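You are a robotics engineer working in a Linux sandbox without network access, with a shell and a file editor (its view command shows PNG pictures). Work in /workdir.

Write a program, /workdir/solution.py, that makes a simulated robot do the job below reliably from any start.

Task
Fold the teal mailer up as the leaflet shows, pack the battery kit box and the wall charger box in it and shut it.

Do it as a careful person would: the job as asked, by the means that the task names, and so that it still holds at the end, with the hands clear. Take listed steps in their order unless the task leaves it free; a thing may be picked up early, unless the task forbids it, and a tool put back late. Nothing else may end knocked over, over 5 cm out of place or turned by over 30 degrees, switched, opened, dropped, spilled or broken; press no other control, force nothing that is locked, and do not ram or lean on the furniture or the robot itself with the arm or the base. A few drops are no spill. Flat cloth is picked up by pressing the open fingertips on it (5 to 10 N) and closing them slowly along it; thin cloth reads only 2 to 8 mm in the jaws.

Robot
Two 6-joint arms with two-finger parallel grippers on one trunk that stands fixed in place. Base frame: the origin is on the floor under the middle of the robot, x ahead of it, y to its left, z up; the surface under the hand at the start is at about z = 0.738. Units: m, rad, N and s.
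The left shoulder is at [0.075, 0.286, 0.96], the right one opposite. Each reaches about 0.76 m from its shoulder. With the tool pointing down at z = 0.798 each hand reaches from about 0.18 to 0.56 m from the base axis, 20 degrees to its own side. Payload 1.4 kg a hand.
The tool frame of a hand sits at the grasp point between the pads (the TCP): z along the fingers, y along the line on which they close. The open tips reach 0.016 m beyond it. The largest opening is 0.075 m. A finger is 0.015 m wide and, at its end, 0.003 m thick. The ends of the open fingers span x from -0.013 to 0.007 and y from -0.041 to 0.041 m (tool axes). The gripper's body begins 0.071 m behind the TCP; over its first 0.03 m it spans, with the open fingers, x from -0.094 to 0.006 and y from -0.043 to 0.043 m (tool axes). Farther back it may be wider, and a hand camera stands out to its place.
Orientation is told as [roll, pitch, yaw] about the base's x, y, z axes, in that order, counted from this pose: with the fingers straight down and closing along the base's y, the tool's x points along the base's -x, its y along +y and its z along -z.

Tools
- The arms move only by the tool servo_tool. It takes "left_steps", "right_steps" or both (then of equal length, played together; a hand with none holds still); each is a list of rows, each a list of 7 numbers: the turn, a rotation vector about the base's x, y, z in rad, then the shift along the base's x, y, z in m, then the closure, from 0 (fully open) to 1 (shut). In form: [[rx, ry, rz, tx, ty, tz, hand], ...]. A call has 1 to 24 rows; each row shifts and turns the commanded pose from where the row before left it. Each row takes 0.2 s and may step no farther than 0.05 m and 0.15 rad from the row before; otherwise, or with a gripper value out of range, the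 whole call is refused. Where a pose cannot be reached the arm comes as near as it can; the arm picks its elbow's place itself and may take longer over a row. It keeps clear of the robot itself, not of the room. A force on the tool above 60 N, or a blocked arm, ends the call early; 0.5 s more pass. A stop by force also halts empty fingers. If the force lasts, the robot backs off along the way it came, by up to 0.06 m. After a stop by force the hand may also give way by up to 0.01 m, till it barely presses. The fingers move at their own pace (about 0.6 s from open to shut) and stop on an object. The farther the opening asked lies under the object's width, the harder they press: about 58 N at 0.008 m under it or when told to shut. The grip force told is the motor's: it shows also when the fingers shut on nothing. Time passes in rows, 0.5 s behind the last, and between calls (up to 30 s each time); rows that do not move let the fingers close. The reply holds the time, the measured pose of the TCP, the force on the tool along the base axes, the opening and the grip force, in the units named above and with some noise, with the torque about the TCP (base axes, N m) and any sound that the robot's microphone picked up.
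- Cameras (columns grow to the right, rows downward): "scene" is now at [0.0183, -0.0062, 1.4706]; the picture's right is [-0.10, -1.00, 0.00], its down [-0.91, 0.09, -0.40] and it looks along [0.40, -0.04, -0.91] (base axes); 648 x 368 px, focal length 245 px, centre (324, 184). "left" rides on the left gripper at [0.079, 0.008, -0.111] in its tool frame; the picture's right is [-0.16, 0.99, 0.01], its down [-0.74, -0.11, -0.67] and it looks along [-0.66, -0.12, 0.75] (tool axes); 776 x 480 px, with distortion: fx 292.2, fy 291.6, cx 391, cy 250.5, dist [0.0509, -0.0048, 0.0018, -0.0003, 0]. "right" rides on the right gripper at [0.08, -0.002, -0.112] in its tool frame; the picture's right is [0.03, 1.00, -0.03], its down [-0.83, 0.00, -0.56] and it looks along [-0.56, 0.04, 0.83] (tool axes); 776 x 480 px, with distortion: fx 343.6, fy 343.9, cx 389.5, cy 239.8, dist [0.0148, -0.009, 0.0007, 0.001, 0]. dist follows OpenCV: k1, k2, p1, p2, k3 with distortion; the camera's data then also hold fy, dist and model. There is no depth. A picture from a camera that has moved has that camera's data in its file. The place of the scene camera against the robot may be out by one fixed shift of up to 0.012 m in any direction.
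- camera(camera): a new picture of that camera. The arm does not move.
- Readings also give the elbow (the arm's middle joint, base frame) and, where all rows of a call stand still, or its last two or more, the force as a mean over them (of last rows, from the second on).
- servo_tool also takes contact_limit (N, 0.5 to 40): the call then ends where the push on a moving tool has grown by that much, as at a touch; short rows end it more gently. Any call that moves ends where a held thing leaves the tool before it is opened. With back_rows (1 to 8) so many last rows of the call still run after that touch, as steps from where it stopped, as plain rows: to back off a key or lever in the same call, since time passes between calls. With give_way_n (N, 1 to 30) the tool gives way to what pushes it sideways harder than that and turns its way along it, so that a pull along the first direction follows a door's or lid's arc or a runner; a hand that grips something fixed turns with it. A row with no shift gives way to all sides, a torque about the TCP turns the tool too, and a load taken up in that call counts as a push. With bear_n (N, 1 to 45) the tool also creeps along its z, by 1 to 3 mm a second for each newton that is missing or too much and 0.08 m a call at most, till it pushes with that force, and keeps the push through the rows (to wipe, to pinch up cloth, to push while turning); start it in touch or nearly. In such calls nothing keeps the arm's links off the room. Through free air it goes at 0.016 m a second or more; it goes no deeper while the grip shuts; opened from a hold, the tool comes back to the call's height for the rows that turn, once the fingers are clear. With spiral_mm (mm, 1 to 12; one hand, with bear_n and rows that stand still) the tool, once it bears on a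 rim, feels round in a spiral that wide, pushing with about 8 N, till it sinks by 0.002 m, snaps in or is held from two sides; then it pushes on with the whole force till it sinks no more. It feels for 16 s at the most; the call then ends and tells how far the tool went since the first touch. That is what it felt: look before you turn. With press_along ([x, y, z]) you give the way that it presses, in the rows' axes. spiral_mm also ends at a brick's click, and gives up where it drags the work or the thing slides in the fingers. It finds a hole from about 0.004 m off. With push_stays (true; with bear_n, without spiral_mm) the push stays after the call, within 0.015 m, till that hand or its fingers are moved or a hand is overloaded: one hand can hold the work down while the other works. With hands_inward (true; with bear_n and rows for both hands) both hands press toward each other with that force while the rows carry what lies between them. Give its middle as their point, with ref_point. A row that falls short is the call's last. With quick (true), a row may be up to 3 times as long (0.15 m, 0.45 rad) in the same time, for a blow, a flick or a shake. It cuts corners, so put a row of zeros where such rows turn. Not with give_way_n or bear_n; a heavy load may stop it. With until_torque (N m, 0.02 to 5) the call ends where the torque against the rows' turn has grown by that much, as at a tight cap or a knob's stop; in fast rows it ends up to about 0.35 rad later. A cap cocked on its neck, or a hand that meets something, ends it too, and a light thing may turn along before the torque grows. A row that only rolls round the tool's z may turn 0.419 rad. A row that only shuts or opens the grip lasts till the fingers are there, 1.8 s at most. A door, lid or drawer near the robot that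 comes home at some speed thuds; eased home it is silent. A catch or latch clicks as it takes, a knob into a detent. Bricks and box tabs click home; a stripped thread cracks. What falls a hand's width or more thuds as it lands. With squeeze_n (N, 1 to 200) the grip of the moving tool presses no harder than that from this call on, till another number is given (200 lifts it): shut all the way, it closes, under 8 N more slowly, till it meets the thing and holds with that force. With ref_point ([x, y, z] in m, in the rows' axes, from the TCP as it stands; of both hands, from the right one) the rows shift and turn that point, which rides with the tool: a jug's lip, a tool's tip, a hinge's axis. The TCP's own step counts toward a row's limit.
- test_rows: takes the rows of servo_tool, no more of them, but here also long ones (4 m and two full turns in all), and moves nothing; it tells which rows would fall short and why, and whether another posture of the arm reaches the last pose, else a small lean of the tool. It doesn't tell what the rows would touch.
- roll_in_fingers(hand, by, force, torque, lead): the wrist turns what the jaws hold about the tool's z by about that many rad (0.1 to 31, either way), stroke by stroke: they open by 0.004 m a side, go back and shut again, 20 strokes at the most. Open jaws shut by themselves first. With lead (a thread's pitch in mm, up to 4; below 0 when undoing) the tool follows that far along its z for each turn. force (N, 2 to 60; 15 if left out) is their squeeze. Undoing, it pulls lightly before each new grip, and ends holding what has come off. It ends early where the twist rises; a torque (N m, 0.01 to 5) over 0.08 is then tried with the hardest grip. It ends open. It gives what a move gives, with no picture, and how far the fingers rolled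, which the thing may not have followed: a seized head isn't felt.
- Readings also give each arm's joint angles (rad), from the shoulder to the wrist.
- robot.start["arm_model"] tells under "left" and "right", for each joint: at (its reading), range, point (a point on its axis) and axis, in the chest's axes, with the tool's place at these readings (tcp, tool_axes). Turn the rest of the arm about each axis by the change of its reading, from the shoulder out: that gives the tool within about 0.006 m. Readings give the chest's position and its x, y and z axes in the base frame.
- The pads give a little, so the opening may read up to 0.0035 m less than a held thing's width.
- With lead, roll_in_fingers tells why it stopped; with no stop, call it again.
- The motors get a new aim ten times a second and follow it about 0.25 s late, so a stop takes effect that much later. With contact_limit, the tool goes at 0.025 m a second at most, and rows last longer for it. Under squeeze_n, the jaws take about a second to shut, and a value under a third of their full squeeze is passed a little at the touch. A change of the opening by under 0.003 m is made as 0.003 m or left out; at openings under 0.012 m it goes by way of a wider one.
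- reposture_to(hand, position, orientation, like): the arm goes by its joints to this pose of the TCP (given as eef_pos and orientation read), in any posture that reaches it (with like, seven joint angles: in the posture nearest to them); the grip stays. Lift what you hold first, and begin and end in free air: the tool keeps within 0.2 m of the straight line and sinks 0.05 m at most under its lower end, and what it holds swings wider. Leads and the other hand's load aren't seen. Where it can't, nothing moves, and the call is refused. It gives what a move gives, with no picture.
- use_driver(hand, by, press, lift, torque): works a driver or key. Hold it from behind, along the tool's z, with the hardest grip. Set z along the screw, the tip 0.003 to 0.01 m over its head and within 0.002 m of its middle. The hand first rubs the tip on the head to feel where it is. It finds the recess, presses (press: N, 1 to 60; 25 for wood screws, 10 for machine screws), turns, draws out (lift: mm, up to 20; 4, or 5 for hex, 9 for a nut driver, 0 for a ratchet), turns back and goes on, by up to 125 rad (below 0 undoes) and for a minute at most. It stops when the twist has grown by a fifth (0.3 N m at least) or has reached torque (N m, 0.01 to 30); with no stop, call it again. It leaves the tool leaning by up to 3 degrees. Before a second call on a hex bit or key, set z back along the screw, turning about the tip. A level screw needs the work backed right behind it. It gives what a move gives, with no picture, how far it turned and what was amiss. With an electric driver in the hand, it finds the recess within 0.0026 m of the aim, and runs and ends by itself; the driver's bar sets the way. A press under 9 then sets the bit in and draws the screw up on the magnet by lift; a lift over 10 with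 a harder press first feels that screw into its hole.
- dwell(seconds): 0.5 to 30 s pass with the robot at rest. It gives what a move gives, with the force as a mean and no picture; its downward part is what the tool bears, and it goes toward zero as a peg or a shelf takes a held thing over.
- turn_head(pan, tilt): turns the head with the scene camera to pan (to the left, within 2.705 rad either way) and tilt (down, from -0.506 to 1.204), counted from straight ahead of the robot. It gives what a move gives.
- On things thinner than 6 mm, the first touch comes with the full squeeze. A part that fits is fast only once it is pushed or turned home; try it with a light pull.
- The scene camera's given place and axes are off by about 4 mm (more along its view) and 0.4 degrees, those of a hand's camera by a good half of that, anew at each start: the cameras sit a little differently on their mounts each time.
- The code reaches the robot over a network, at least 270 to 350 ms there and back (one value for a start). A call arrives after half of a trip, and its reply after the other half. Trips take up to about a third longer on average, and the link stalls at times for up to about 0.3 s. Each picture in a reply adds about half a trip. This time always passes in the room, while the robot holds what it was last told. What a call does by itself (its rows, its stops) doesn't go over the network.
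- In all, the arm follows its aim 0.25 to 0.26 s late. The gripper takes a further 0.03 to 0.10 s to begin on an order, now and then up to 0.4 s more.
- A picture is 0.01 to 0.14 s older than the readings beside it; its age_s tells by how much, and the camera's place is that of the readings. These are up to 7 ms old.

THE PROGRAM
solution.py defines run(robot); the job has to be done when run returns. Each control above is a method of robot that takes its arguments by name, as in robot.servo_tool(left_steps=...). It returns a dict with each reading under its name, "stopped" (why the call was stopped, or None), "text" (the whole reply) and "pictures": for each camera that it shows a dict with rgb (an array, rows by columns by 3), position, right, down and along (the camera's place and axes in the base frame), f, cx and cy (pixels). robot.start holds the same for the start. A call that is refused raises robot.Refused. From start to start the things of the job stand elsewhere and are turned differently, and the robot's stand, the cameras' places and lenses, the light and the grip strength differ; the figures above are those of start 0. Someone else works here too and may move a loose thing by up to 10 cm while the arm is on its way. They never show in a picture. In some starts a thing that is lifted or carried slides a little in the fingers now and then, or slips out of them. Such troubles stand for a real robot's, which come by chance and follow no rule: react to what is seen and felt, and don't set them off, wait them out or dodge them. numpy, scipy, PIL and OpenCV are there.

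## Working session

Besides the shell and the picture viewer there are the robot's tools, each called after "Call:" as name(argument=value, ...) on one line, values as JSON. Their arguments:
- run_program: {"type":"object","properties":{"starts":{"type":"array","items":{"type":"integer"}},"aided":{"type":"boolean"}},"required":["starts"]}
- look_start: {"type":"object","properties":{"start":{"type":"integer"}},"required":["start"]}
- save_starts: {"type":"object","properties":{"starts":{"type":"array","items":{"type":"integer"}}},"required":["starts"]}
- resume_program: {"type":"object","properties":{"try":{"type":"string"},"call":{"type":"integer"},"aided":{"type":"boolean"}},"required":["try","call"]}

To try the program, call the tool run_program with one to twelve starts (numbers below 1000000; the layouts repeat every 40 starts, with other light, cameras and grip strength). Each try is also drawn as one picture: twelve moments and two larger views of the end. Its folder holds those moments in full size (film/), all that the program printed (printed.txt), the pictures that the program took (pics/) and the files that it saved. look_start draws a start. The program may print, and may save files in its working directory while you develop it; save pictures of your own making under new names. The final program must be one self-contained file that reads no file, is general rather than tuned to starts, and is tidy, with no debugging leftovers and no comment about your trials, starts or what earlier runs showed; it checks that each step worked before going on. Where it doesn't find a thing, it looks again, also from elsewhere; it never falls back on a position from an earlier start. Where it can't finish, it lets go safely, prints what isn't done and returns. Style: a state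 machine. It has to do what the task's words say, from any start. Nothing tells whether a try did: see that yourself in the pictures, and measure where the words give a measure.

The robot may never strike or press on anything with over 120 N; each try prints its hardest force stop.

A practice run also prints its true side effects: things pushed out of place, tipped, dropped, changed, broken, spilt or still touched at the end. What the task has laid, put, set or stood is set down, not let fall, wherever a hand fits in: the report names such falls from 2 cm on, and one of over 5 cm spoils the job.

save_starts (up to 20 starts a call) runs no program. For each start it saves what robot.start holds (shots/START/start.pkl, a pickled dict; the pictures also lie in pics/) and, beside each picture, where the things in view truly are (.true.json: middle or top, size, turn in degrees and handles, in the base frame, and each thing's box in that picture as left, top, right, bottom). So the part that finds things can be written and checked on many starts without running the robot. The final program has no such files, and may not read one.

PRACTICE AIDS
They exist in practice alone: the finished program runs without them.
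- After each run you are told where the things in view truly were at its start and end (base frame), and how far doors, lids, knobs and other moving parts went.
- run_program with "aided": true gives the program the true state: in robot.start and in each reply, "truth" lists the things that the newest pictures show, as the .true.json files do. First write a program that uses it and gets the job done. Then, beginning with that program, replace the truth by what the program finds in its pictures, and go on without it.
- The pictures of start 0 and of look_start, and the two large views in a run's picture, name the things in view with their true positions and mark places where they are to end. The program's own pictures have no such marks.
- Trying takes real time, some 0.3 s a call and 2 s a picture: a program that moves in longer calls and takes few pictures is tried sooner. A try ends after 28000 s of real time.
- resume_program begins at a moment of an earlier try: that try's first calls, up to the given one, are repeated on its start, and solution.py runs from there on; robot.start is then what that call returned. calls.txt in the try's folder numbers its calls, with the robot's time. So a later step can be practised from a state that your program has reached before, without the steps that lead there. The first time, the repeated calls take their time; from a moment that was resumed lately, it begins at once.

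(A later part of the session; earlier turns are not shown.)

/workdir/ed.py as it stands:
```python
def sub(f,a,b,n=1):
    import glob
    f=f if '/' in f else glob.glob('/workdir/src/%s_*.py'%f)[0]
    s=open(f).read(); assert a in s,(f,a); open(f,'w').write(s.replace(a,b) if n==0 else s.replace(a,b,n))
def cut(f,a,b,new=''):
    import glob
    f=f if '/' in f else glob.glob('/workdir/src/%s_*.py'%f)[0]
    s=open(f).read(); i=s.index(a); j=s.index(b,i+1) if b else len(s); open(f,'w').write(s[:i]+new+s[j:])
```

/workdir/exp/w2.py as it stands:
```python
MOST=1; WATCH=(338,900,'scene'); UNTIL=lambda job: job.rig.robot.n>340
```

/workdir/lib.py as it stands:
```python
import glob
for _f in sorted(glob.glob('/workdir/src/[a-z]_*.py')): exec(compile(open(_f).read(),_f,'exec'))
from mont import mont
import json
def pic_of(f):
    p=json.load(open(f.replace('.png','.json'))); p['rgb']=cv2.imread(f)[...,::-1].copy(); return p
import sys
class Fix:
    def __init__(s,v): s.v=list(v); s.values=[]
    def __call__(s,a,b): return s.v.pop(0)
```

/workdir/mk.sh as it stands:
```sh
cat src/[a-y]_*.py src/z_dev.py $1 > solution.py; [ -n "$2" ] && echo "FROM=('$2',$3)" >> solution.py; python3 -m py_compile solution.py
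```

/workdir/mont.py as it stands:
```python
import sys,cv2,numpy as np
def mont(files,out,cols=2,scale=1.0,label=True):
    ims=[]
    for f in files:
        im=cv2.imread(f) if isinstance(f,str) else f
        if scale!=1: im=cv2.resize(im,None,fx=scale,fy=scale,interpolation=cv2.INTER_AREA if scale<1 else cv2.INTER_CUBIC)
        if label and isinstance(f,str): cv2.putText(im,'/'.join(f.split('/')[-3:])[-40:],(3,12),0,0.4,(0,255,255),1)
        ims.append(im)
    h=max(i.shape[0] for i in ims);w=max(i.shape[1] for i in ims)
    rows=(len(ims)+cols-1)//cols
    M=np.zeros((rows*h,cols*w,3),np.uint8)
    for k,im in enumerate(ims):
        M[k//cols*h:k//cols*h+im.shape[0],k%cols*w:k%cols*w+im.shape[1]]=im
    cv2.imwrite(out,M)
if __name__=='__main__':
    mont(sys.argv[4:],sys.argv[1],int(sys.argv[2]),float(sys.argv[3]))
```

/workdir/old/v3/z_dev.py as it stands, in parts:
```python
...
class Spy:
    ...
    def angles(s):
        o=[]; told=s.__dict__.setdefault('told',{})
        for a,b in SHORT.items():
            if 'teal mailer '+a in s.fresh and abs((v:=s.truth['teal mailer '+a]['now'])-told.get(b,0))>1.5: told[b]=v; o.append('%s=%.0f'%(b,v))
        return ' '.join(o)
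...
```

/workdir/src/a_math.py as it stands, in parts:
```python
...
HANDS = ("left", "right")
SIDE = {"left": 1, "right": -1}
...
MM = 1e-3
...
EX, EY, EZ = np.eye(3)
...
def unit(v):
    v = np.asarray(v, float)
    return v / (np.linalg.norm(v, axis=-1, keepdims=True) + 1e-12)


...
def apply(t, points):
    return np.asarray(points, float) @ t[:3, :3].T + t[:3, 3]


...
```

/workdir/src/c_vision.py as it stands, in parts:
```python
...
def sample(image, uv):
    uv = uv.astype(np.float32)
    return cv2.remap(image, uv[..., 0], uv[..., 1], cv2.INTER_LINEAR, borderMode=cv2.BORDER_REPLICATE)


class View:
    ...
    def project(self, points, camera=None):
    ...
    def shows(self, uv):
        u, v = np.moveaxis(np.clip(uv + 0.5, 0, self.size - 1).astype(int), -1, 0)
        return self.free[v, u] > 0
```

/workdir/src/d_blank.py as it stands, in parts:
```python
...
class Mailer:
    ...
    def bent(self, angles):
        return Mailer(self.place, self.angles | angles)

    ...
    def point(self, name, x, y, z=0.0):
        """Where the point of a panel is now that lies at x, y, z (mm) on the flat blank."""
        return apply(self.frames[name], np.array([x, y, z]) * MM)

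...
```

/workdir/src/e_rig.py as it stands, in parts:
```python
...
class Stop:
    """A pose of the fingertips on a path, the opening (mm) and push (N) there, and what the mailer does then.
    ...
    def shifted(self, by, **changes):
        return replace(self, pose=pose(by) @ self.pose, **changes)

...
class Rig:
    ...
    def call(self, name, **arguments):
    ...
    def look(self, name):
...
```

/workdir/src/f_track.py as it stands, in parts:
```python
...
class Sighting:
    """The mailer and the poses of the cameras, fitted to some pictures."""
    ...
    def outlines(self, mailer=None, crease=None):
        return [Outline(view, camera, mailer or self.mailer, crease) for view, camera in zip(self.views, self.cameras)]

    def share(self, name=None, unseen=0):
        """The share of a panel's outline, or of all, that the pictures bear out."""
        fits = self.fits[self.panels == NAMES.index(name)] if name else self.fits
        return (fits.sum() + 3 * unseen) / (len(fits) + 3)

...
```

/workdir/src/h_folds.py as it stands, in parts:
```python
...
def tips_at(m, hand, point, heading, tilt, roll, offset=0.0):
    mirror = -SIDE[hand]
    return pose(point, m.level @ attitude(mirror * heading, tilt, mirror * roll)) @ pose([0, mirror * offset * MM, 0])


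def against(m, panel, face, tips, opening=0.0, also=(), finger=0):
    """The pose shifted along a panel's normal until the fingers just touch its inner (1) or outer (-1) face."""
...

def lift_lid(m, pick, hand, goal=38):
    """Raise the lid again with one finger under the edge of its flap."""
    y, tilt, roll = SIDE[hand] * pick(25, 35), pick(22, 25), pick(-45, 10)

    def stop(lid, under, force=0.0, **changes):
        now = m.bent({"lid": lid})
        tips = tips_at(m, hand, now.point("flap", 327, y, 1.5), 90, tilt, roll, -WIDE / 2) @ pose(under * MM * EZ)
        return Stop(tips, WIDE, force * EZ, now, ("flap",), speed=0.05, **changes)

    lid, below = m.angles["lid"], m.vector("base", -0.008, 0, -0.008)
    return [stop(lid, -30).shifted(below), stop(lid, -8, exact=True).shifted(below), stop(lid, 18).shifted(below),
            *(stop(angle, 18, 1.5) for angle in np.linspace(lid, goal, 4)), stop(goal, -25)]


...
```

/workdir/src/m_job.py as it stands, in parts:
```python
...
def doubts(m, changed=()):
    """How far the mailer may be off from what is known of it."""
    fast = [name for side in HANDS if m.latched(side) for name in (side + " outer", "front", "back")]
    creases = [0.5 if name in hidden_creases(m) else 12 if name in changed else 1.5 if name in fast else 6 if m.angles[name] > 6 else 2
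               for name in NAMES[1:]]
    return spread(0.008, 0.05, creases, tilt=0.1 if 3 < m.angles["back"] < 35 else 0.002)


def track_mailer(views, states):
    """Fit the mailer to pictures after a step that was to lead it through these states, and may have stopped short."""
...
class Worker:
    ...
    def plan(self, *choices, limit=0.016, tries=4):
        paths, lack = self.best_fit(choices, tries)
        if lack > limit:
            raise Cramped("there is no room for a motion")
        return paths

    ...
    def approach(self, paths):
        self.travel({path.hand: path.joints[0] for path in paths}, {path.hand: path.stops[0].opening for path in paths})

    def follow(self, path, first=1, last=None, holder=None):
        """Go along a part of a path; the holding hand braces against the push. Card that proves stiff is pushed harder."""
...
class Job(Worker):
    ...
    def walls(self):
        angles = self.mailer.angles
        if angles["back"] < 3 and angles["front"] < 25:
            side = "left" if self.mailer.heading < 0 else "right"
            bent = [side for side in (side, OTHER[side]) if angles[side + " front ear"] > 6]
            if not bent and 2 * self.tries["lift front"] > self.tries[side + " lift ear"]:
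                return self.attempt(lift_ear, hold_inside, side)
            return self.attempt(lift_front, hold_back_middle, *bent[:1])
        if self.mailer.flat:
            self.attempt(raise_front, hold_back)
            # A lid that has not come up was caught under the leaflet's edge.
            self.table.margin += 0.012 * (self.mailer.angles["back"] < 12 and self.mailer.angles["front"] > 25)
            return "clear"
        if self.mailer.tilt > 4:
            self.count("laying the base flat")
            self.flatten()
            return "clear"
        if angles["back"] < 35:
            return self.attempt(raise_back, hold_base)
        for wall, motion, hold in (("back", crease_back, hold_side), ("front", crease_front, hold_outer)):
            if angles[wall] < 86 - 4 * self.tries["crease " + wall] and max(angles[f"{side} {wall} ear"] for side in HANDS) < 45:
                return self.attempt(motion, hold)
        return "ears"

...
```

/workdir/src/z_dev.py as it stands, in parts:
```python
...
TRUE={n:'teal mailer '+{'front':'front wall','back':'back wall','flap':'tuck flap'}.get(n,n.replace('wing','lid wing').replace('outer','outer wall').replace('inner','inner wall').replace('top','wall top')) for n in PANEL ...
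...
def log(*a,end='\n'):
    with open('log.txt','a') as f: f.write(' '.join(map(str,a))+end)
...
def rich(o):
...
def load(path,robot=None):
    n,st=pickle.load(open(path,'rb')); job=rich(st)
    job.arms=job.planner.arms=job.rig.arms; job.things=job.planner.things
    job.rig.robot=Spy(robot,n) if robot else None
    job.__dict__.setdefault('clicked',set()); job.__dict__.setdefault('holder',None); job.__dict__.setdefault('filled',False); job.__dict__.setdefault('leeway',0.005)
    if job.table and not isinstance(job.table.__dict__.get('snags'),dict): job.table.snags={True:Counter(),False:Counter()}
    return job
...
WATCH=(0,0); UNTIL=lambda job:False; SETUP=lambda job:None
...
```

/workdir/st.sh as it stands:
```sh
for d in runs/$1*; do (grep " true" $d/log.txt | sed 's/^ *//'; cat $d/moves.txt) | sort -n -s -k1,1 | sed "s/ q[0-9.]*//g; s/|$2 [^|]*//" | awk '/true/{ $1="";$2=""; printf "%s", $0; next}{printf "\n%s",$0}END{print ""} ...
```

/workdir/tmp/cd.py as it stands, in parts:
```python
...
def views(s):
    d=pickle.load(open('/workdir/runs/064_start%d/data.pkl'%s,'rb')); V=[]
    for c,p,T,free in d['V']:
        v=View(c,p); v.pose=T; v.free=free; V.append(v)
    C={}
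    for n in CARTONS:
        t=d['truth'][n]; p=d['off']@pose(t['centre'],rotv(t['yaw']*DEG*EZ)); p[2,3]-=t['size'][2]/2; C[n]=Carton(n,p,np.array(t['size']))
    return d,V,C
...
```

```bash
cd /workdir && echo "MOST=1; STEP=True; WATCH=(617,900,'scene'); UNTIL=lambda job: job.rig.robot.n>620" > exp/w2.py; sed -i 's/("front", crease_front, hold_outer)/("front", crease_front, hold_side)/' src/m_job.py; sh mk.sh exp/w2.py 141_start27 612
```

```text
(no output)
```

Call:
resume_program(try="141_start27", call=612, aided=true)

```text
start 27: the program ran to its end; ended at 1573 s after 56 calls; force stops 0; side effects: none; picture: runs/142_start27/film.png
truly, at the start (base frame, m): teal mailer middle [0.336, 0.15, 0.733], turned -87.0 degrees; battery kit box middle [0.521, -0.104, 0.741], turned 102.0 degrees; teal mailer inside top [0.34, 0.15, 0.735], turned -87.0 degrees; wall charger box middle [0.351, -0.163, 0.744], turned 53.0 degrees; teal mailer left outer wall middle [0.33, 0.293, 0.733], turned to 0.0 degrees (shut 90.0, open 0.0); teal mailer back wall middle [0.438, 0.155, 0.733], turned to -0.0 degrees (shut 90.0, open 0.0); teal mailer front wall middle [0.236, 0.146, 0.733], turned to 0.0 degrees (shut 90.0, open 0.0); teal mailer left back ear middle [0.43, 0.29, 0.733], turned to 0.0 degrees (shut 90.0, open 0.0); lens ring middle [0.389, -0.451, 0.748], turned -117.0 degrees; teal mailer left wall top middle [0.328, 0.331, 0.733], turned to 0.0 degrees (shut 90.0, open 0.0); teal mailer left front ear middle [0.231, 0.28, 0.733], turned to -0.0 degrees (shut 90.0, open 0.0); lens ring middle [0.41, -0.41, 0.748], turned -117.0 degrees; teal mailer left inner wall middle [0.326, 0.368, 0.733], turned to 0.0 degrees (shut 90.0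, open 0.0); loudspeaker middle [0.432, -0.477, 0.749], turned -117.0 degrees; camera module middle [0.436, -0.359, 0.75], turned -117.0 degrees; sim reader middle [0.456, -0.432, 0.749], turned -117.0 degrees
truly, at the end (base frame, m): teal mailer middle [0.359, 0.071, 0.733], turned -87.0 degrees; battery kit box middle [0.347, 0.033, 0.744], turned 3.0 degrees; wall charger box middle [0.336, 0.108, 0.747], turned 3.0 degrees; teal mailer right lid wing middle [0.36, -0.027, 0.815], turned to 88.4 degrees (shut 90.0, open 0.0); teal mailer left lid wing middle [0.35, 0.168, 0.815], turned to 88.3 degrees (shut 90.0, open 0.0); teal mailer right wall top middle [0.364, -0.034, 0.802], turned to 92.6 degrees (shut 90.0, open 0.0); teal mailer left wall top middle [0.353, 0.176, 0.802], turned to 88.7 degrees (shut 90.0, open 0.0); teal mailer tuck flap middle [0.287, 0.067, 0.858], turned to 58.7 degrees (shut 90.0, open 0.0); teal mailer lid middle [0.369, 0.072, 0.837], turned to 56.9 degrees (shut 90.0, open 0.0); teal mailer right outer wall middle [0.364, -0.037, 0.768], turned to 89.6 degrees (shut 90.0, open 0.0); teal mailer right inner wall middle [0.364, -0.03, 0.768], turned to 86.8 degrees (shut 90.0, open 0.0); teal mailer left outer wall middle [0.353, 0.179, 0.768], turned to 89.6 degrees (shut 90.0, open 0.0); teal mailer front wall middle [0.293, 0.068, 0.767], turned to 90.6 degrees (shut 90.0, open 0.0); teal mailer back wall middle [0.425, 0.074, 0.768], turned to 90.8 degrees (shut 90.0, open 0.0); logic board middle [0.567, -0.365, 0.749], turned -117.0 degrees
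truly, parts that move: teal mailer left outer wall turns from 90 (shut) to 0 (open) degrees: 0 at the start, -4.6 to 93.1 on the way, 89.6 at the end; teal mailer back wall turns from 90 (shut) to 0 (open) degrees: -0 at the start, -0 to 140.8 on the way, 90.8 at the end; teal mailer front wall turns from 90 (shut) to 0 (open) degrees: 0 at the start, 0 to 140.8 on the way, 90.6 at the end; teal mailer left back ear turns from 90 (shut) to 0 (open) degrees: 0 at the start, -7.8 to 153.3 on the way, 89.6 at the end; teal mailer left wall top turns from 90 (shut) to 0 (open) degrees: 0 at the start, -0.3 to 94.2 on the way, 88.7 at the end; teal mailer left front ear turns from 90 (shut) to 0 (open) degrees: -0 at the start, -7.5 to 157.5 on the way, 89.6 at the end; teal mailer left inner wall turns from 90 (shut) to 0 (open) degrees: 0 at the start, 0 to 119.9 on the way, 91 at the end; teal mailer lid turns from 90 (shut) to 0 (open) degrees: -0 at the start, -6.1 to 86.4 on the way, 56.9 at the end
```

```bash
cd /workdir && sh st.sh 142 l | sed 's/ [lr][TI]=[-0-9]*//g' | cut -c1-200 | head -50; grep "saw\|heard" runs/142*/log.txt
```

```text
625 |r -12,-9,169 e-0.0,1.1,0.3 F5,3,1 p0,0,0 w60.2  @424,77,733/-2 lW=88 rW=87
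627 |r -34,-10,149 e-0.2,-0.0,2.4 F3,2,0 p0,0,0 w60.2  @424,77,733/-2 lW=88 rW=88
631 |r -38,-10,138 e-0.6,0.3,-2.3 F2,2,2 p0,0,-1 w60.2  @424,77,733/-2 lid=46 flap=75 rW=88
633 |r -33,-12,126 e-0.3,-1.9,-3.4 F1,4,1 p2,-0,-2 w50.2  @424,77,733/-2 lid=52 flap=98 rW=88
635 |r -25,-17,118 e3.7,-7.7,-6.7 F-1,0,2 p4,-0,-3 w39.7  @424,77,733/-2 lid=54 flap=118 lW=88 rW=88
640 |r -38,-15,106 e-2.2,-4.6,-3.8 F-1,-1,2 p4,-0,-4 w40.0  lid=62 flap=112 lW=88 rW=88
645 |r -42,-4,95 e-1.0,6.1,2.1 F-0,-1,3 p4,-0,-4 w39.7  lid=67 flap=111 lW=88 rW=89
647 |r -54,5,100 e3.5,15.0,11.3 F0,-4,1 p0,0,-3 w54.4  lid=68 flap=75 lW=88 rW=89
649 |r -59,4,83 e1.8,13.8,5.0 F-0,-2,3 p0,0,-5 w54.4  lid=79 flap=74 lW=88 rW=89
651 |r -61,4,73 e1.7,13.5,3.8 F-1,-2,7 p0,0,-10 w54.4  lid=86 flap=56 lW=88 rW=89
653 |r -59,12,85 e3.5,22.1,16.2 F-0,-0,-1 p0,0,0 w54.1  lid=79 flap=58 lW=88 rW=89
655 |r -61,13,124 e1.6,23.0,14.7 F-1,1,-2 p0,0,0 w54.1  @429,79,733/2 lid=61 flap=58 lW=88 rW=88
 668 saw 0.85 @355,62/2.7  lid=57 flap=60 rW=95(88) 1s
```

```bash
cd /workdir && cat > tmp/e1.py <<'EOF'
from ed import *
sub('h','''def lift_lid(m''','''def press_lid(m, pick, hand):
    """Press a lid whose flap is in the box all the way down."""
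    y, turn, shut = SIDE[hand] * pick(0, 30), (pick(70, 50), pick(20, 25), pick(-8, 20)), 183 - m.angles["back"]

    def stop(lid, force=0.0, **changes):
        now = m.bent({"lid": lid, "flap": 88 + 0.6 * (shut - lid)})
        tips = against(now, "lid", -1, tips_at(m, hand, now.point("lid", 245, y), *turn))
        return Stop(tips, 0, -force * EZ, now, ("lid", "flap", "front"), speed=0.05, **changes)

    first, last = stop(m.angles["lid"]), stop(shut)
    return [first.shifted(0.04 * EZ), first.shifted(0.015 * EZ, exact=True), first, stop(shut, 4), stop(shut, 12, pause=5),
            last, last.shifted(0.05 * EZ)]


def lift_lid(m''')
EOF
python3 - < tmp/e1.py; cat > exp/p1.py <<'EOF'
MOST=1; STEP=True; WATCH=(639,900,'scene'); UNTIL=lambda job: True
def SETUP(job):
    S=job.rig.robot
    def tell(w):
        job.rig.look('scene'); log('   %d true'%S.n, w, *['%s=%.1f'%(n,S.truth[TRUE[n]]['now']) for n in ('lid','flap','back','front')])
    for hold in (0,25):
        path,=job.plan(*({hand: partial(press_lid, job.mailer)} for hand in HANDS))
        job.approach([path]); job.follow(path,last=5); tell('down')
        if hold: job.rig.call('dwell',seconds=hold)
        job.follow(path,5); tell('free')
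        for k in range(2):
            job.rig.call('dwell',seconds=20); tell('later')
EOF
sh mk.sh exp/p1.py 141_start27 639
```

```text
(no output)
```

Call:
resume_program(try="141_start27", call=639, aided=true)

```text
start 27: the program ran to its end; ended at 1707 s after 45 calls; force stops 0; side effects: none; picture: runs/143_start27/film.png
truly, at the start (base frame, m): teal mailer middle [0.336, 0.15, 0.733], turned -87.0 degrees; battery kit box middle [0.521, -0.104, 0.741], turned 102.0 degrees; teal mailer inside top [0.34, 0.15, 0.735], turned -87.0 degrees; wall charger box middle [0.351, -0.163, 0.744], turned 53.0 degrees; teal mailer left outer wall middle [0.33, 0.293, 0.733], turned to 0.0 degrees (shut 90.0, open 0.0); teal mailer back wall middle [0.438, 0.155, 0.733], turned to -0.0 degrees (shut 90.0, open 0.0); teal mailer front wall middle [0.236, 0.146, 0.733], turned to 0.0 degrees (shut 90.0, open 0.0); teal mailer left back ear middle [0.43, 0.29, 0.733], turned to 0.0 degrees (shut 90.0, open 0.0); lens ring middle [0.389, -0.451, 0.748], turned -117.0 degrees; teal mailer left wall top middle [0.328, 0.331, 0.733], turned to 0.0 degrees (shut 90.0, open 0.0); teal mailer left front ear middle [0.231, 0.28, 0.733], turned to -0.0 degrees (shut 90.0, open 0.0); lens ring middle [0.41, -0.41, 0.748], turned -117.0 degrees; teal mailer left inner wall middle [0.326, 0.368, 0.733], turned to 0.0 degrees (shut 90.0, open 0.0); loudspeaker middle [0.432, -0.477, 0.749], turned -117.0 degrees; camera module middle [0.436, -0.359, 0.75], turned -117.0 degrees; sim reader middle [0.456, -0.432, 0.749], turned -117.0 degrees
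truly, at the end (base frame, m): teal mailer middle [0.357, 0.067, 0.733], turned -87.0 degrees; wall charger box middle [0.338, 0.105, 0.747], turned 3.0 degrees; teal mailer lid middle [0.357, 0.067, 0.8], turned to 91.0 degrees (shut 90.0, open 0.0); teal mailer front wall middle [0.29, 0.063, 0.767], turned to 89.3 degrees (shut 90.0, open 0.0); teal mailer tuck flap middle [0.293, 0.063, 0.766], turned to 88.6 degrees (shut 90.0, open 0.0); teal mailer left wall top middle [0.352, 0.172, 0.802], turned to 89.1 degrees (shut 90.0, open 0.0); teal mailer left lid wing middle [0.352, 0.164, 0.774], turned to 88.3 degrees (shut 90.0, open 0.0); teal mailer left inner wall middle [0.352, 0.168, 0.768], turned to 91.1 degrees (shut 90.0, open 0.0); teal mailer right wall top middle [0.362, -0.038, 0.802], turned to 92.6 degrees (shut 90.0, open 0.0); teal mailer left outer wall middle [0.352, 0.175, 0.768], turned to 89.6 degrees (shut 90.0, open 0.0); teal mailer back wall middle [0.423, 0.07, 0.768], turned to 91.0 degrees (shut 90.0, open 0.0); teal mailer right lid wing middle [0.362, -0.031, 0.774], turned to 89.1 degrees (shut 90.0, open 0.0); teal mailer right inner wall middle [0.362, -0.035, 0.768], turned to 86.8 degrees (shut 90.0, open 0.0); teal mailer right outer wall middle [0.363, -0.042, 0.768], turned to 89.6 degrees (shut 90.0, open 0.0); logic board middle [0.567, -0.365, 0.749], turned -117.0 degrees
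truly, parts that move: teal mailer left outer wall turns from 90 (shut) to 0 (open) degrees: 0 at the start, 0 to 89.8 on the way, 89.6 at the end; teal mailer back wall turns from 90 (shut) to 0 (open) degrees: -0 at the start, -0 to 91.1 on the way, 91 at the end; teal mailer front wall turns from 90 (shut) to 0 (open) degrees: 0 at the start, 0 to 89.5 on the way, 89.3 at the end; teal mailer left back ear turns from 90 (shut) to 0 (open) degrees: 0 at the start, 0 to 0 on the way, 0 at the end; teal mailer left wall top turns from 90 (shut) to 0 (open) degrees: 0 at the start, 0 to 89.3 on the way, 89.1 at the end; teal mailer left front ear turns from 90 (shut) to 0 (open) degrees: -0 at the start, -0 to -0 on the way, -0 at the end; teal mailer left inner wall turns from 90 (shut) to 0 (open) degrees: 0 at the start, 0 to 91.1 on the way, 91.1 at the end; teal mailer left lid wing turns from 90 (shut) to 0 (open) degrees: 87.3 at the start, 87.3 to 88.4 on the way, 88.3 at the end
```

```bash
cd /workdir && sh st.sh 143 x | sed 's/ [lr][TIW]=[-0-9]*//g' | cut -c1-330 | head -50; grep "saw\|heard\|Error" runs/143*/log.txt
```

```text
641 |l -32,-1,133 e-0.6,1.5,-0.9 F1,-0,0 p0,0,0 w0.0  @416,80,733/3 flap=104
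646 |l -32,-2,118 e-1.1,0.9,-0.3 F1,1,2 p0,0,0 w0.0  @416,80,733/3 flap=104
648 |l -44,-1,70 e-0.9,1.8,2.1 F-0,3,8 p0,0,-4 w0.0  @413,82,733/2 lid=91 flap=89
650 |l -44,-2,70 e-1.0,0.3,2.5 F-1,1,17 p0,0,-12 w0.0  @413,82,733/2 lid=91 flap=89  down lid=91.0 flap=88.7 back=91.1 front=89.3
653 |l -42,-1,70 e1.3,1.4,2.3 F1,1,-2 p0,0,0 w0.0  @413,81,733/2 lid=91 flap=89
655 |l -37,-6,122 e6.2,-3.9,3.9 F-1,-0,-2 p0,0,0 w0.0  @413,81,733/2 lid=91 flap=89  free lid=91.0 flap=88.7 back=91.1 front=89.3  later lid=91.0 flap=88.7 back=91.1 front=89.3  later lid=91.0 flap=88.7 back=91.1 front=89.3
663 |l -32,-1,134 e-0.9,0.9,0.3 F-0,-0,1 p0,0,0 w0.0  @413,81,733/2 lid=91 flap=89
668 |l -34,1,118 e-2.5,3.6,-0.6 F0,1,1 p0,0,0 w0.0  @413,81,733/2 lid=91 flap=89
670 |l -44,1,69 e-0.9,3.6,1.6 F-1,2,9 p0,0,-4 w0.0  @423,71,733/3 lid=91 flap=89
672 |l -44,-1,70 e-0.6,1.6,2.3 F-1,1,17 p0,0,-12 w0.0  @423,71,733/3 lid=91 flap=89  down lid=91.0 flap=88.6 back=91.0 front=89.3
676 |l -42,-1,69 e1.5,0.8,2.0 F2,1,-2 p0,0,0 w0.0  @423,70,733/3 lid=91 flap=89
678 |l -38,-4,120 e5.2,-2.0,2.6 F-0,-2,-2 p0,0,0 w0.0  @423,70,733/3 lid=91 flap=89  free lid=91.0 flap=88.6 back=91.0 front=89.3  later lid=91.0 flap=88.6 back=91.0 front=89.3  later lid=91.0 flap=88.6 back=91.0 front=89.3
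```

```bash
cd /workdir && cat src/f_track.py | head -128; ls runs/141_start17/sight* | tail -n 1; ls runs/141_start27/sight* | tail -n 2
```

```text
# ---------------------------------------------------------------- following the mailer in pictures

def mailer_edges(step=6 * MM):
    """Points along the outlines of all panels, once for each face: panel, point, outward normal, face, is it cut?"""
    flat, found = Mailer(np.eye(4)), []
    for k, (name, panel) in enumerate(PANELS.items()):
        joined = [j for j, other in enumerate(NAMES) if PANELS[other].parent == name or panel.parent == other]
        for a, b, normal in zip(panel.corners, np.roll(panel.corners, -1, 0), panel.normals):
            count = int(np.linalg.norm(b - a) / step)
            for point in a + np.outer((np.arange(count) + 0.5) / max(count, 1), b - a):
                cut = flat.locate(np.array([point + 0.5 * MM * normal]))[0][joined].min() > 0
                found += [(k, point, normal, face, cut) for face in (1, -1)]
    return [np.array(column) for column in zip(*found)]


def lineage(name):
    return [name, *lineage(PANELS[name].parent)] if name else []


EDGES = mailer_edges()
HANGS_ON = np.array([[crease in lineage(name) for crease in NAMES[1:]] for name in NAMES])


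class Outline:
    """The points of a picture at which a mailer's teal should end, each with the direction in which it ends."""

    def __init__(self, view, camera, mailer, crease=None):
        chosen = HANGS_ON[EDGES[0], NAMES.index(crease) - 1] if crease else slice(None)
        panel, point, normal, face, cut = (column[chosen] for column in EDGES)
        eye, turn = camera[:3, 3], mailer.stack[panel, :3, :3]
        point = np.einsum("nij,nj->ni", turn, point) + mailer.stack[panel, :3, 3]
        out, up = np.einsum("nij,nj->ni", turn, normal), turn[:, :, 2] * face[:, None]
        face_seen, rim_seen = dot(up, eye - point) > HALF_CARD, cut & (dot(out, eye - point) > 0)
        side = unit(cross(cross(out, up), eye - point))
        side *= np.sign(np.where(face_seen, dot(side, out), -dot(side, up)))[:, None]
        point = point + HALF_CARD * np.where(cut[:, None], up, side)
        pixel = (point - eye) @ camera[:3, 2] / view.focal[0]
        uv = view.project(point, camera)
        use = np.flatnonzero((face_seen | rim_seen) & (pixel > 1e-4) & view.shows(uv))
        inner, outer = (mailer.hits(eye, point[use] + way * pixel[use, None] * side[use]) for way in (-3, 3))
        ends = np.isinf(outer).all(0) | (rim_seen & (np.abs(dot(side, up)) * HALF_CARD > 0.35 * pixel))[use]
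        ends &= np.isfinite(inner).any(0)
        nearest = np.minimum(inner, outer)
        nearest[panel[use], np.arange(len(use))] = np.inf
        use = use[ends & (nearest.min(0) > -0.002)]
        self.view, self.panel, self.point, self.pixel, self.uv = view, panel[use], point[use], pixel[use], uv[use]
        flow = np.stack([view.project(self.point + MM * axis, camera) - self.uv for axis in np.eye(3)], -1) / MM
        self.across = unit(np.einsum("nij,nj->ni", flow, cross(out, up)[use]))[:, ::-1] * [-1, 1]
        self.across *= np.sign(dot(np.einsum("nij,nj->ni", flow, side[use]), self.across))[:, None]
        slope = np.einsum("ni,nij->nj", self.across, flow)
        pivots = np.array([apply(mailer.frames[name], PANELS[name].crease) for name in NAMES[1:]])
        axes = np.array([mailer.vector(name, *PANELS[name].axis) for name in NAMES[1:]])
        # How far each point moves across the outline with the mailer's pose and creases, and with the camera's pose.
        self.by_mailer = np.c_[slope, cross(self.point - mailer.hinge, slope) @ mailer.level,
                               dot(cross(self.point[:, None] - pivots, slope[:, None]), axes) * HANGS_ON[self.panel]]
        self.by_camera = -np.c_[slope @ camera[:3, :3], cross(self.point - eye, slope) @ camera[:3, :3]]

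    def match(self, reach):
        """How far across, up to about reach pixels, the teal does end, and how clearly (0 to 1)."""
        if not len(self.uv):
            return np.zeros(0), np.zeros(0)
        view, reach = self.view, np.broadcast_to(reach, len(self.uv))[:, None]
        steps = np.arange(-np.ceil(reach.max()) - 2, np.ceil(reach.max()) + 2.1, 0.5)
        line, steps = self.uv[:, None] + steps[:, None] * self.across[:, None], steps[4:-4]
        chroma, teal = sample(view.chroma, line), sample(view.teal, line)
        beyond = np.minimum(teal[:, 8:], teal[:, 5:-3])
        clear = np.clip((teal[:, :-8] - beyond - 0.06) / 0.12, 0, 1) * (teal[:, :-8] > 0.2)
        clear *= (np.abs(steps) <= reach) & view.shows(line[:, 8:])
        drop = (chroma[:, 3:-5] - chroma[:, 5:-3]) * clear
        best = (np.sqrt(np.maximum(drop, 0)) * np.exp(-0.3 * (steps / np.maximum(reach, 4)) ** 2)).argmax(1)
        near = np.clip(best[:, None] + np.arange(-3, 4), 0, len(steps) - 1)
        peak = np.take_along_axis(drop, near, 1)
        peak = np.maximum(peak - 0.5 * peak.max(1, keepdims=True), 1e-6)
        return (peak * steps[near]).sum(1) / peak.sum(1), clear[np.arange(len(best)), best]


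def spread(shift, turn, crease, height=0.0005, tilt=0.002):
    """How far a guess of the mailer may be off: in place (m), in turn about its axes (rad) and at each crease (degrees)."""
    return np.r_[shift, shift, height, min(tilt, 0.002), tilt, turn, np.broadcast_to(crease, len(NAMES) - 1) * DEG]


class Sighting:
    """The mailer and the poses of the cameras, fitted to some pictures."""

    def __init__(self, views, guess, doubt):
        self.views, self.mailer = views, guess
        self.cameras = [view.pose for view in views]
        prior = block_diag(np.diag(doubt ** 2), *(view.cov for view in views))
        self.slots = [slice(len(doubt) + 6 * k, len(doubt) + 6 * k + 6) for k in range(len(views))]
        x, stiffness = np.zeros(len(prior)), np.linalg.inv(prior)
        for share in (2.5, 1.5, 1, 0.6, 0.3, 0.15, 0, 0):
            outlines, slopes = self.outlines(), []
            for outline, slot in zip(outlines, self.slots):
                slopes.append(np.zeros((len(outline.uv), len(x))))
                slopes[-1][:, :len(doubt)], slopes[-1][:, slot] = outline.by_mailer, outline.by_camera
            reaches = [np.clip(share * np.sqrt(dot(slope @ prior, slope)), 2.5 + MM / outline.pixel, 70)
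                       for slope, outline in zip(slopes, outlines)]
            found, clear = np.hstack([outline.match(reach) for outline, reach in zip(outlines, reaches)])
            noise = np.hypot(0.5, 0.6 * MM / np.concatenate([outline.pixel for outline in outlines]))
            slopes, step = np.vstack(slopes), np.zeros(len(x))
            for wide in (1, 0.5, 0.25, 0.15, 0.15):
                scale = np.maximum(noise, wide * np.concatenate(reaches))
                weight = clear / (1 + ((found - slopes @ step) / scale) ** 2 / 2) ** 2 / (2 * scale) ** 2
                self.cov = np.linalg.inv(slopes.T @ (slopes * weight[:, None]) + stiffness)
                step = self.cov @ (slopes.T @ (weight * found) - stiffness @ x)
            x += step
            moved = pose(guess.hinge + x[:3], rotv(guess.level @ x[3:6])) @ pose(-guess.hinge)
            self.mailer = Mailer(moved @ guess.place, {name: guess.angles[name] + by / DEG for name, by in zip(NAMES[1:], x[6:])})
            self.cameras = [view.pose @ pose(x[slot][:3], rotv(x[slot][3:])) for view, slot in zip(views, self.slots)]
        self.fits = clear * (np.abs(found - slopes @ step) < 2.5 * noise)
        self.panels = np.concatenate([outline.panel for outline in outlines])
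        self.counts = [part.sum() for part in np.split(self.fits, np.cumsum([len(o.uv) for o in outlines])[:-1])]
        self.score = (self.fits - 0.5).sum() - 0.5 * x @ stiffness @ x

    def outlines(self, mailer=None, crease=None):
        return [Outline(view, camera, mailer or self.mailer, crease) for view, camera in zip(self.views, self.cameras)]

    def share(self, name=None, unseen=0):
        """The share of a panel's outline, or of all, that the pictures bear out."""
        fits = self.fits[self.panels == NAMES.index(name)] if name else self.fits
        return (fits.sum() + 3 * unseen) / (len(fits) + 3)

    def best_angle(self, crease):
        """The angle of one crease at which what hangs on it matches the pictures best."""
        def score(angle):
            total = 0
runs/141_start17/sight_0791.pkl
runs/141_start27/sight_0639.pkl
runs/141_start27/sight_0656.pkl
```

```bash
cd /workdir && sed -n 128,150p src/f_track.py; cat > tmp/x.py <<'EOF'
from lib import *
ims=[]
for f in ('runs/141_start17/sight_0791.pkl','runs/141_start27/sight_0656.pkl',sorted(glob.glob('runs/141_start21/sight*'))[-1]):
    d=rich(pickle.load(open(f,'rb'))); views,states=d['views'],d['states']
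    seen=track_mailer(views,states); m=seen.mailer
    print(f,'true',d['true'].get('lid'),d['true'].get('flap'),'seen %.1f'%m.angles['lid'],'score %.0f'%seen.score,len(seen.fits))
    for lid in (92,86,80,74,66,58,50):
        g=m.bent({'lid':lid,'flap':d['true'].get('flap',89),'left wing':88,'right wing':88})
        s=Sighting(views,g,doubts(g)); print('   ',lid,'-> %.1f score %.0f share %.2f'%(s.mailer.angles['lid'],s.score,s.share()),end=';')
    print()
    row=[]
    for v,o in zip(views,seen.outlines()):
        im=v.rgb[...,::-1].copy()
        for p in o.uv: cv2.circle(im,tuple(np.round(p).astype(int)),1,(0,0,255),-1)
        c=o.uv.mean(0).astype(int); r=130 if v.name!='scene' else 65
        im=cv2.copyMakeBorder(im,r,r,r,r,0)[c[1]:c[1]+2*r,c[0]:c[0]+2*r]; row.append(cv2.resize(im,(330,330)))
    ims.append(np.hstack(row))
cv2.imwrite('tmp/o.png',np.vstack(ims))
EOF
python3 - < tmp/x.py
```

```text
            total = 0
            for outline in self.outlines(self.mailer.bent({crease: angle}), crease):
                reach = 1.5 + 2.5 * DEG * np.abs(outline.by_mailer[:, 5 + NAMES.index(crease)])
                total += (outline.match(reach)[1] - 0.5).sum()
            return total - 0.03 * abs(angle - self.mailer.angles[crease])

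        return max(range(-75 if crease.endswith(("ear", "wing")) else 0, 135, 5), key=score)


def search_mailer(view, guess, most=180):
    """The guess shifted and turned on the table to where its outline best matches the teal in the picture."""
    half, z = 72, guess.place[2, 3]
    teal = (view.from_above(view.teal, z) > 0.15).astype(np.float32)

    def matched(mailer):
        outline, kernel = Outline(view, view.pose, mailer), np.zeros((2 * half + 1, 2 * half + 1), np.float32)
        for offset, sign in ((-3.5, 1), (-8, 1), (3.5, -2)):
            spots = view.on_level(outline.uv + offset * outline.across, z) - mailer.place[:3, 3]
            np.add.at(kernel, tuple(np.clip(np.round(spots[:, :2] / CELL), -half, half).astype(int).T + half), sign)
        _, score, _, (j, i) = cv2.minMaxLoc(cv2.matchTemplate(teal, kernel, cv2.TM_CCORR))
        return score / (len(outline.uv) + 1), Mailer(pose([*GRID[i + half, j + half], z], mailer.place[:3, :3]), mailer.angles)

    return max((matched(guess.turned(turn * DEG)) for turn in range(-most, most + 1, 3)), key=lambda found: found[0])[1]
runs/141_start17/sight_0791.pkl true 78.7 98.8 seen 89.7 score 260 821
    92 -> 89.3 score 258 share 0.81;    86 -> 77.5 score 224 share 0.83;    80 -> 77.5 score 228 share 0.84;    74 -> 77.4 score 224 share 0.83;    66 -> 65.7 score 148 share 0.74;    58 -> 59.5 score 141 share 0.73;    50 -> 58.6 score 137 share 0.73;
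runs/141_start27/sight_0656.pkl true 50.2 74.4 seen 129.4 score 99 803
    92 -> 92.8 score 63 share 0.58;    86 -> 92.7 score 64 share 0.58;    80 -> 67.4 score 115 share 0.72;    74 -> 67.2 score 117 share 0.71;    66 -> 64.6 score 113 share 0.71;    58 -> 50.7 score 198 share 0.85;    50 -> 50.6 score 198 share 0.85;
runs/141_start21/sight_0582.pkl true 91.1 88.5 seen 93.3 score 234 805
    92 -> 94.1 score 221 share 0.78;    86 -> 94.0 score 225 share 0.79;    80 -> 82.1 score 185 share 0.81;    74 -> 81.5 score 175 share 0.80;    66 -> 65.9 score 88 share 0.66;    58 -> 59.9 score 110 share 0.70;    50 -> 57.0 score 107 share 0.70;
```

View /workdir/tmp/o.png

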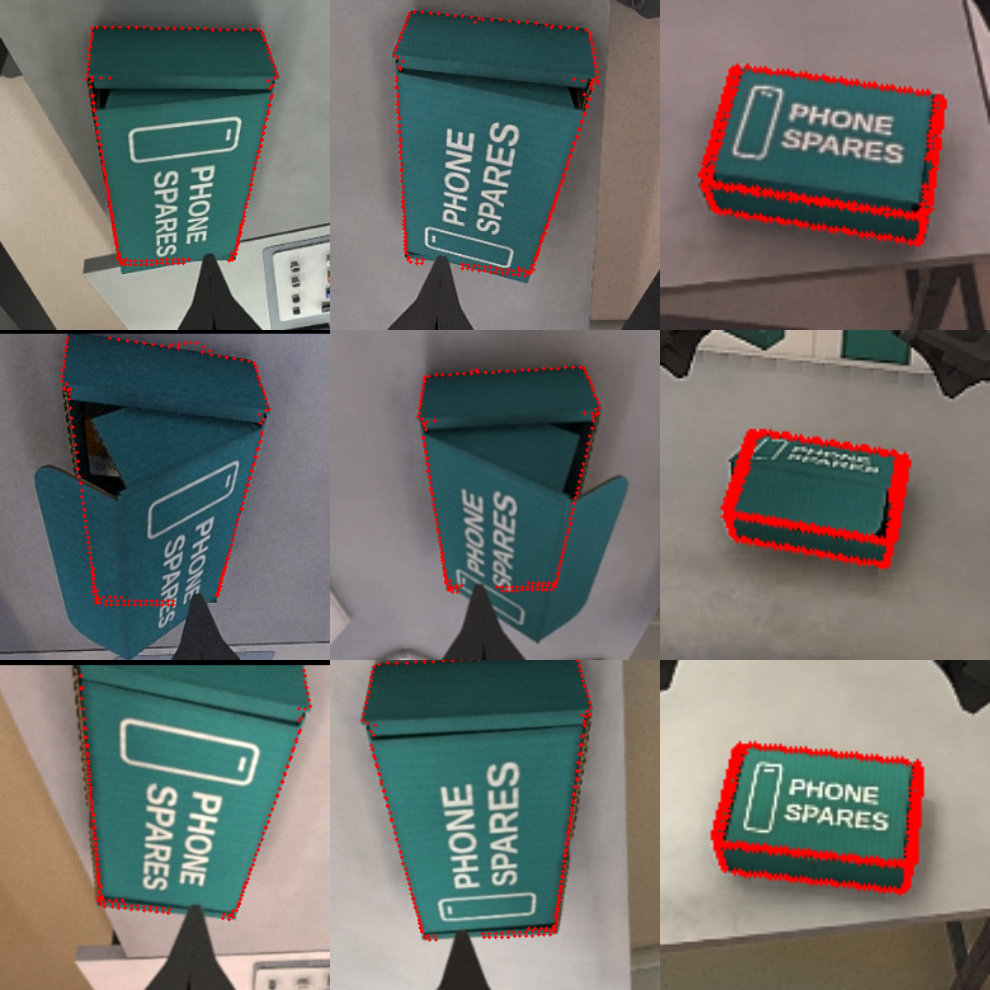

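```bash
cd /workdir && sed -n 1,76p src/c_vision.py | grep -v '^$' | head -62; cat >> src/f_track.py <<'EOF'


def lid_angle(seen):
    """The angle of a lowered lid at which the print on it looks most alike from both hands, and how alike (up to 1)."""
    spots = np.stack(np.meshgrid(np.arange(146, 256, 1.5), np.arange(-88, 88, 1.5), -1.5), -1)[:, :, 0] * MM

    def likeness(angle):
        points = apply(seen.mailer.bent({"lid": angle}).frames["lid"], spots)
        pixels = [view.project(points, camera) for view, camera in zip(seen.views[:2], seen.cameras)]
        shown = seen.views[0].shows(pixels[0]) & seen.views[1].shows(pixels[1])
        prints = (sample(view.light, uv) for view, uv in zip(seen.views, pixels))
        a, b = (unit((cv2.GaussianBlur(image, None, 3) - cv2.GaussianBlur(image, None, 10))[shown]) for image in prints)
        return a @ b

    angle = max(range(25, 96), key=likeness)
    return angle, likeness(angle)
EOF
cat > tmp/x.py <<'EOF'
from lib import *
import time
for run in sorted(glob.glob('runs/141_*')+glob.glob('runs/135_*')+glob.glob('runs/142_*')):
  for f in sorted(glob.glob(run+'/sight*'))[-3:]:
    d=rich(pickle.load(open(f,'rb'))); views,states=d['views'],d['states']
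    if states[-1].angles['lid']<25: continue
    seen=track_mailer(views,states); t=time.time(); a,l=lid_angle(seen)
    print(f[5:17],'true',d['true'].get('lid'),d['true'].get('back'),'fit %.0f'%seen.mailer.angles['lid'],'B%.1f'%seen.mailer.angles['back'],'stereo',a,'%.2f'%l,'%.1fs'%(time.time()-t))
EOF
python3 - < tmp/x.py
```

```text
# ---------------------------------------------------------------- pictures
CELL = 0.005
GRID = np.stack(np.meshgrid(np.arange(-0.25, 1.1, CELL), np.arange(-0.8, 1.0, CELL), indexing="ij"), -1)
def picture_pose(picture):
    axes = np.array([picture["right"], picture["down"], picture["along"]]).T
    return pose(picture["position"], Rotation.from_matrix(axes).as_matrix())
def sample(image, uv):
    uv = uv.astype(np.float32)
    return cv2.remap(image, uv[..., 0], uv[..., 1], cv2.INTER_LINEAR, borderMode=cv2.BORDER_REPLICATE)
class View:
    """One picture with its camera."""
    def __init__(self, name, picture):
        self.name = name
        self.rgb = np.asarray(picture["rgb"])
        self.size = np.array(self.rgb.shape[1::-1])
        self.focal = np.array([picture["f"], picture.get("fy", picture["f"])])
        self.centre = np.array([picture["cx"], picture["cy"]]) - 0.5
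        self.dist = np.array(picture.get("dist", np.zeros(5)), float)
        self.pose = picture_pose(picture)
        self.cov = np.diag(np.repeat([0.0002, 0.0002], 3) ** 2)
        self.free = np.pad(np.ones(self.size[::-1] - 6, np.uint8), 3)
        self.image = cv2.GaussianBlur(self.rgb.astype(np.float32), (0, 0), 0.6 if name == "scene" else 0.8)
        some = self.image[::8, ::8].reshape(-1, 3)
        greys = some[(some.min(1) > 0.72 * some.max(1)) & (some.max(1) > 70) & (some.max(1) < 245)]
        if len(greys) > 100:
            self.image /= np.median(greys / greys.mean(1, keepdims=True), 0)
        r, g, b = np.moveaxis(self.image, 2, 0)
        self.light = (r + g + b) / 3
        self.chroma = np.minimum(g, b) - r
        self.teal = self.chroma / (self.light + 20)
    def project(self, points, camera=None):
        camera = self.pose if camera is None else camera
        local = (points - camera[:3, 3]) @ camera[:3, :3]
        depth = np.maximum(local[..., 2], 1e-3)
        x, y = local[..., 0] / depth, local[..., 1] / depth
        r = np.minimum(x * x + y * y, 3.5)
        k1, k2, p1, p2, k3 = self.dist
        scale = 1 + r * (k1 + r * (k2 + r * k3)) + 2 * np.clip(p1 * y + p2 * x, -0.02, 0.02)
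        return np.stack([x * scale + p2 * r, y * scale + p1 * r], -1) * self.focal + self.centre
    def rays(self, uv):
        matrix = np.array([[self.focal[0], 0, self.centre[0]], [0, self.focal[1], self.centre[1]], [0, 0, 1]])
        flat = cv2.undistortPoints(np.asarray(uv, float).reshape(-1, 1, 2), matrix, self.dist)[:, 0]
        return np.c_[flat, np.ones(len(flat))] @ self.pose[:3, :3].T
    def on_level(self, uv, z):
        rays = self.rays(uv)
        return self.pose[:3, 3] + rays * ((z - self.pose[2, 3]) / np.minimum(rays[:, 2:], -1e-3))
    def from_above(self, image, z):
        """An image of this view laid out on the grid at a height; what doesn't show is nought."""
        uv = self.project(np.insert(GRID, 2, z, -1))
        return sample(image.astype(np.float32), uv) * self.shows(uv)
    def hide(self, balls):
        """Leave out what these balls cover."""
        local = carry(inv(self.pose), balls)
        local = local[local[:, 2] > 0.35 * np.linalg.norm(local[:, :3], axis=1) + 0.01]
        radii = 2 + (local[:, 3] + 0.02 * local[:, 2]) * self.focal[0] * np.linalg.norm(local[:, :3], axis=1) / local[:, 2] ** 2
        for centre, radius in zip(self.project(local[:, :3], np.eye(4)).astype(int).tolist(), radii):
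            cv2.circle(self.free, centre, int(radius), 0, -1)
    def shows(self, uv):
        u, v = np.moveaxis(np.clip(uv + 0.5, 0, self.size - 1).astype(int), -1, 0)
        return self.free[v, u] > 0
135_start43/ true 46.0 91.1 fit 46 B91.8 stereo 45 0.98 0.1s
135_start43/ true 90.9 91.1 fit 93 B91.9 stereo 91 0.99 0.1s
135_start46/ true 46.6 91.1 fit 47 B91.8 stereo 46 0.99 0.1s
135_start46/ true 90.9 91.1 fit 93 B91.9 stereo 91 1.00 0.1s
135_start59/ true 48.1 91.1 fit 48 B91.8 stereo 48 0.98 0.1s
135_start59/ true 90.9 91.1 fit 95 B93.0 stereo 92 0.96 0.1s
135_start79/ true 45.1 91.1 fit 45 B91.6 stereo 45 0.95 0.1s
135_start79/ true 90.9 91.1 fit 94 B91.4 stereo 91 0.99 0.1s
141_start17/ true 37.2 91.1 fit 38 B91.5 stereo 37 1.00 0.1s
141_start17/ true 78.7 91.1 fit 90 B91.9 stereo 81 0.96 0.1s
141_start21/ true 44.8 91.1 fit 45 B91.7 stereo 44 0.99 0.1s
141_start21/ true 91.1 90.8 fit 93 B91.9 stereo 91 1.00 0.1s
141_start24/ true 44.6 91.1 fit 45 B91.7 stereo 44 0.99 0.1s
141_start24/ true 90.9 91.1 fit 94 B92.1 stereo 91 0.99 0.1s
141_start27/ true 37.4 91.1 fit 39 B90.8 stereo 38 0.98 0.1s
141_start27/ true 65.7 90.7 fit 66 B90.6 stereo 65 0.99 0.1s
141_start27/ true 50.2 90.5 fit 129 B91.6 stereo 49 0.97 0.1s
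141_start29/ true 37.2 91.1 fit 37 B91.8 stereo 36 0.96 0.1s
141_start29/ true 90.9 91.1 fit 94 B92.5 stereo 91 0.98 0.1s
141_start31/ true 50.4 91.1 fit 51 B91.7 stereo 50 0.99 0.1s
141_start31/ true 90.9 91.1 fit 93 B91.9 stereo 91 0.98 0.1s
141_start8/s true 38.1 91.1 fit 38 B91.8 stereo 37 0.98 0.1s
141_start8/s true 90.9 91.1 fit 93 B92.4 stereo 91 0.99 0.1s
142_start27/ true 56.9 90.8 fit 57 B91.4 stereo 57 0.97 0.1s
```

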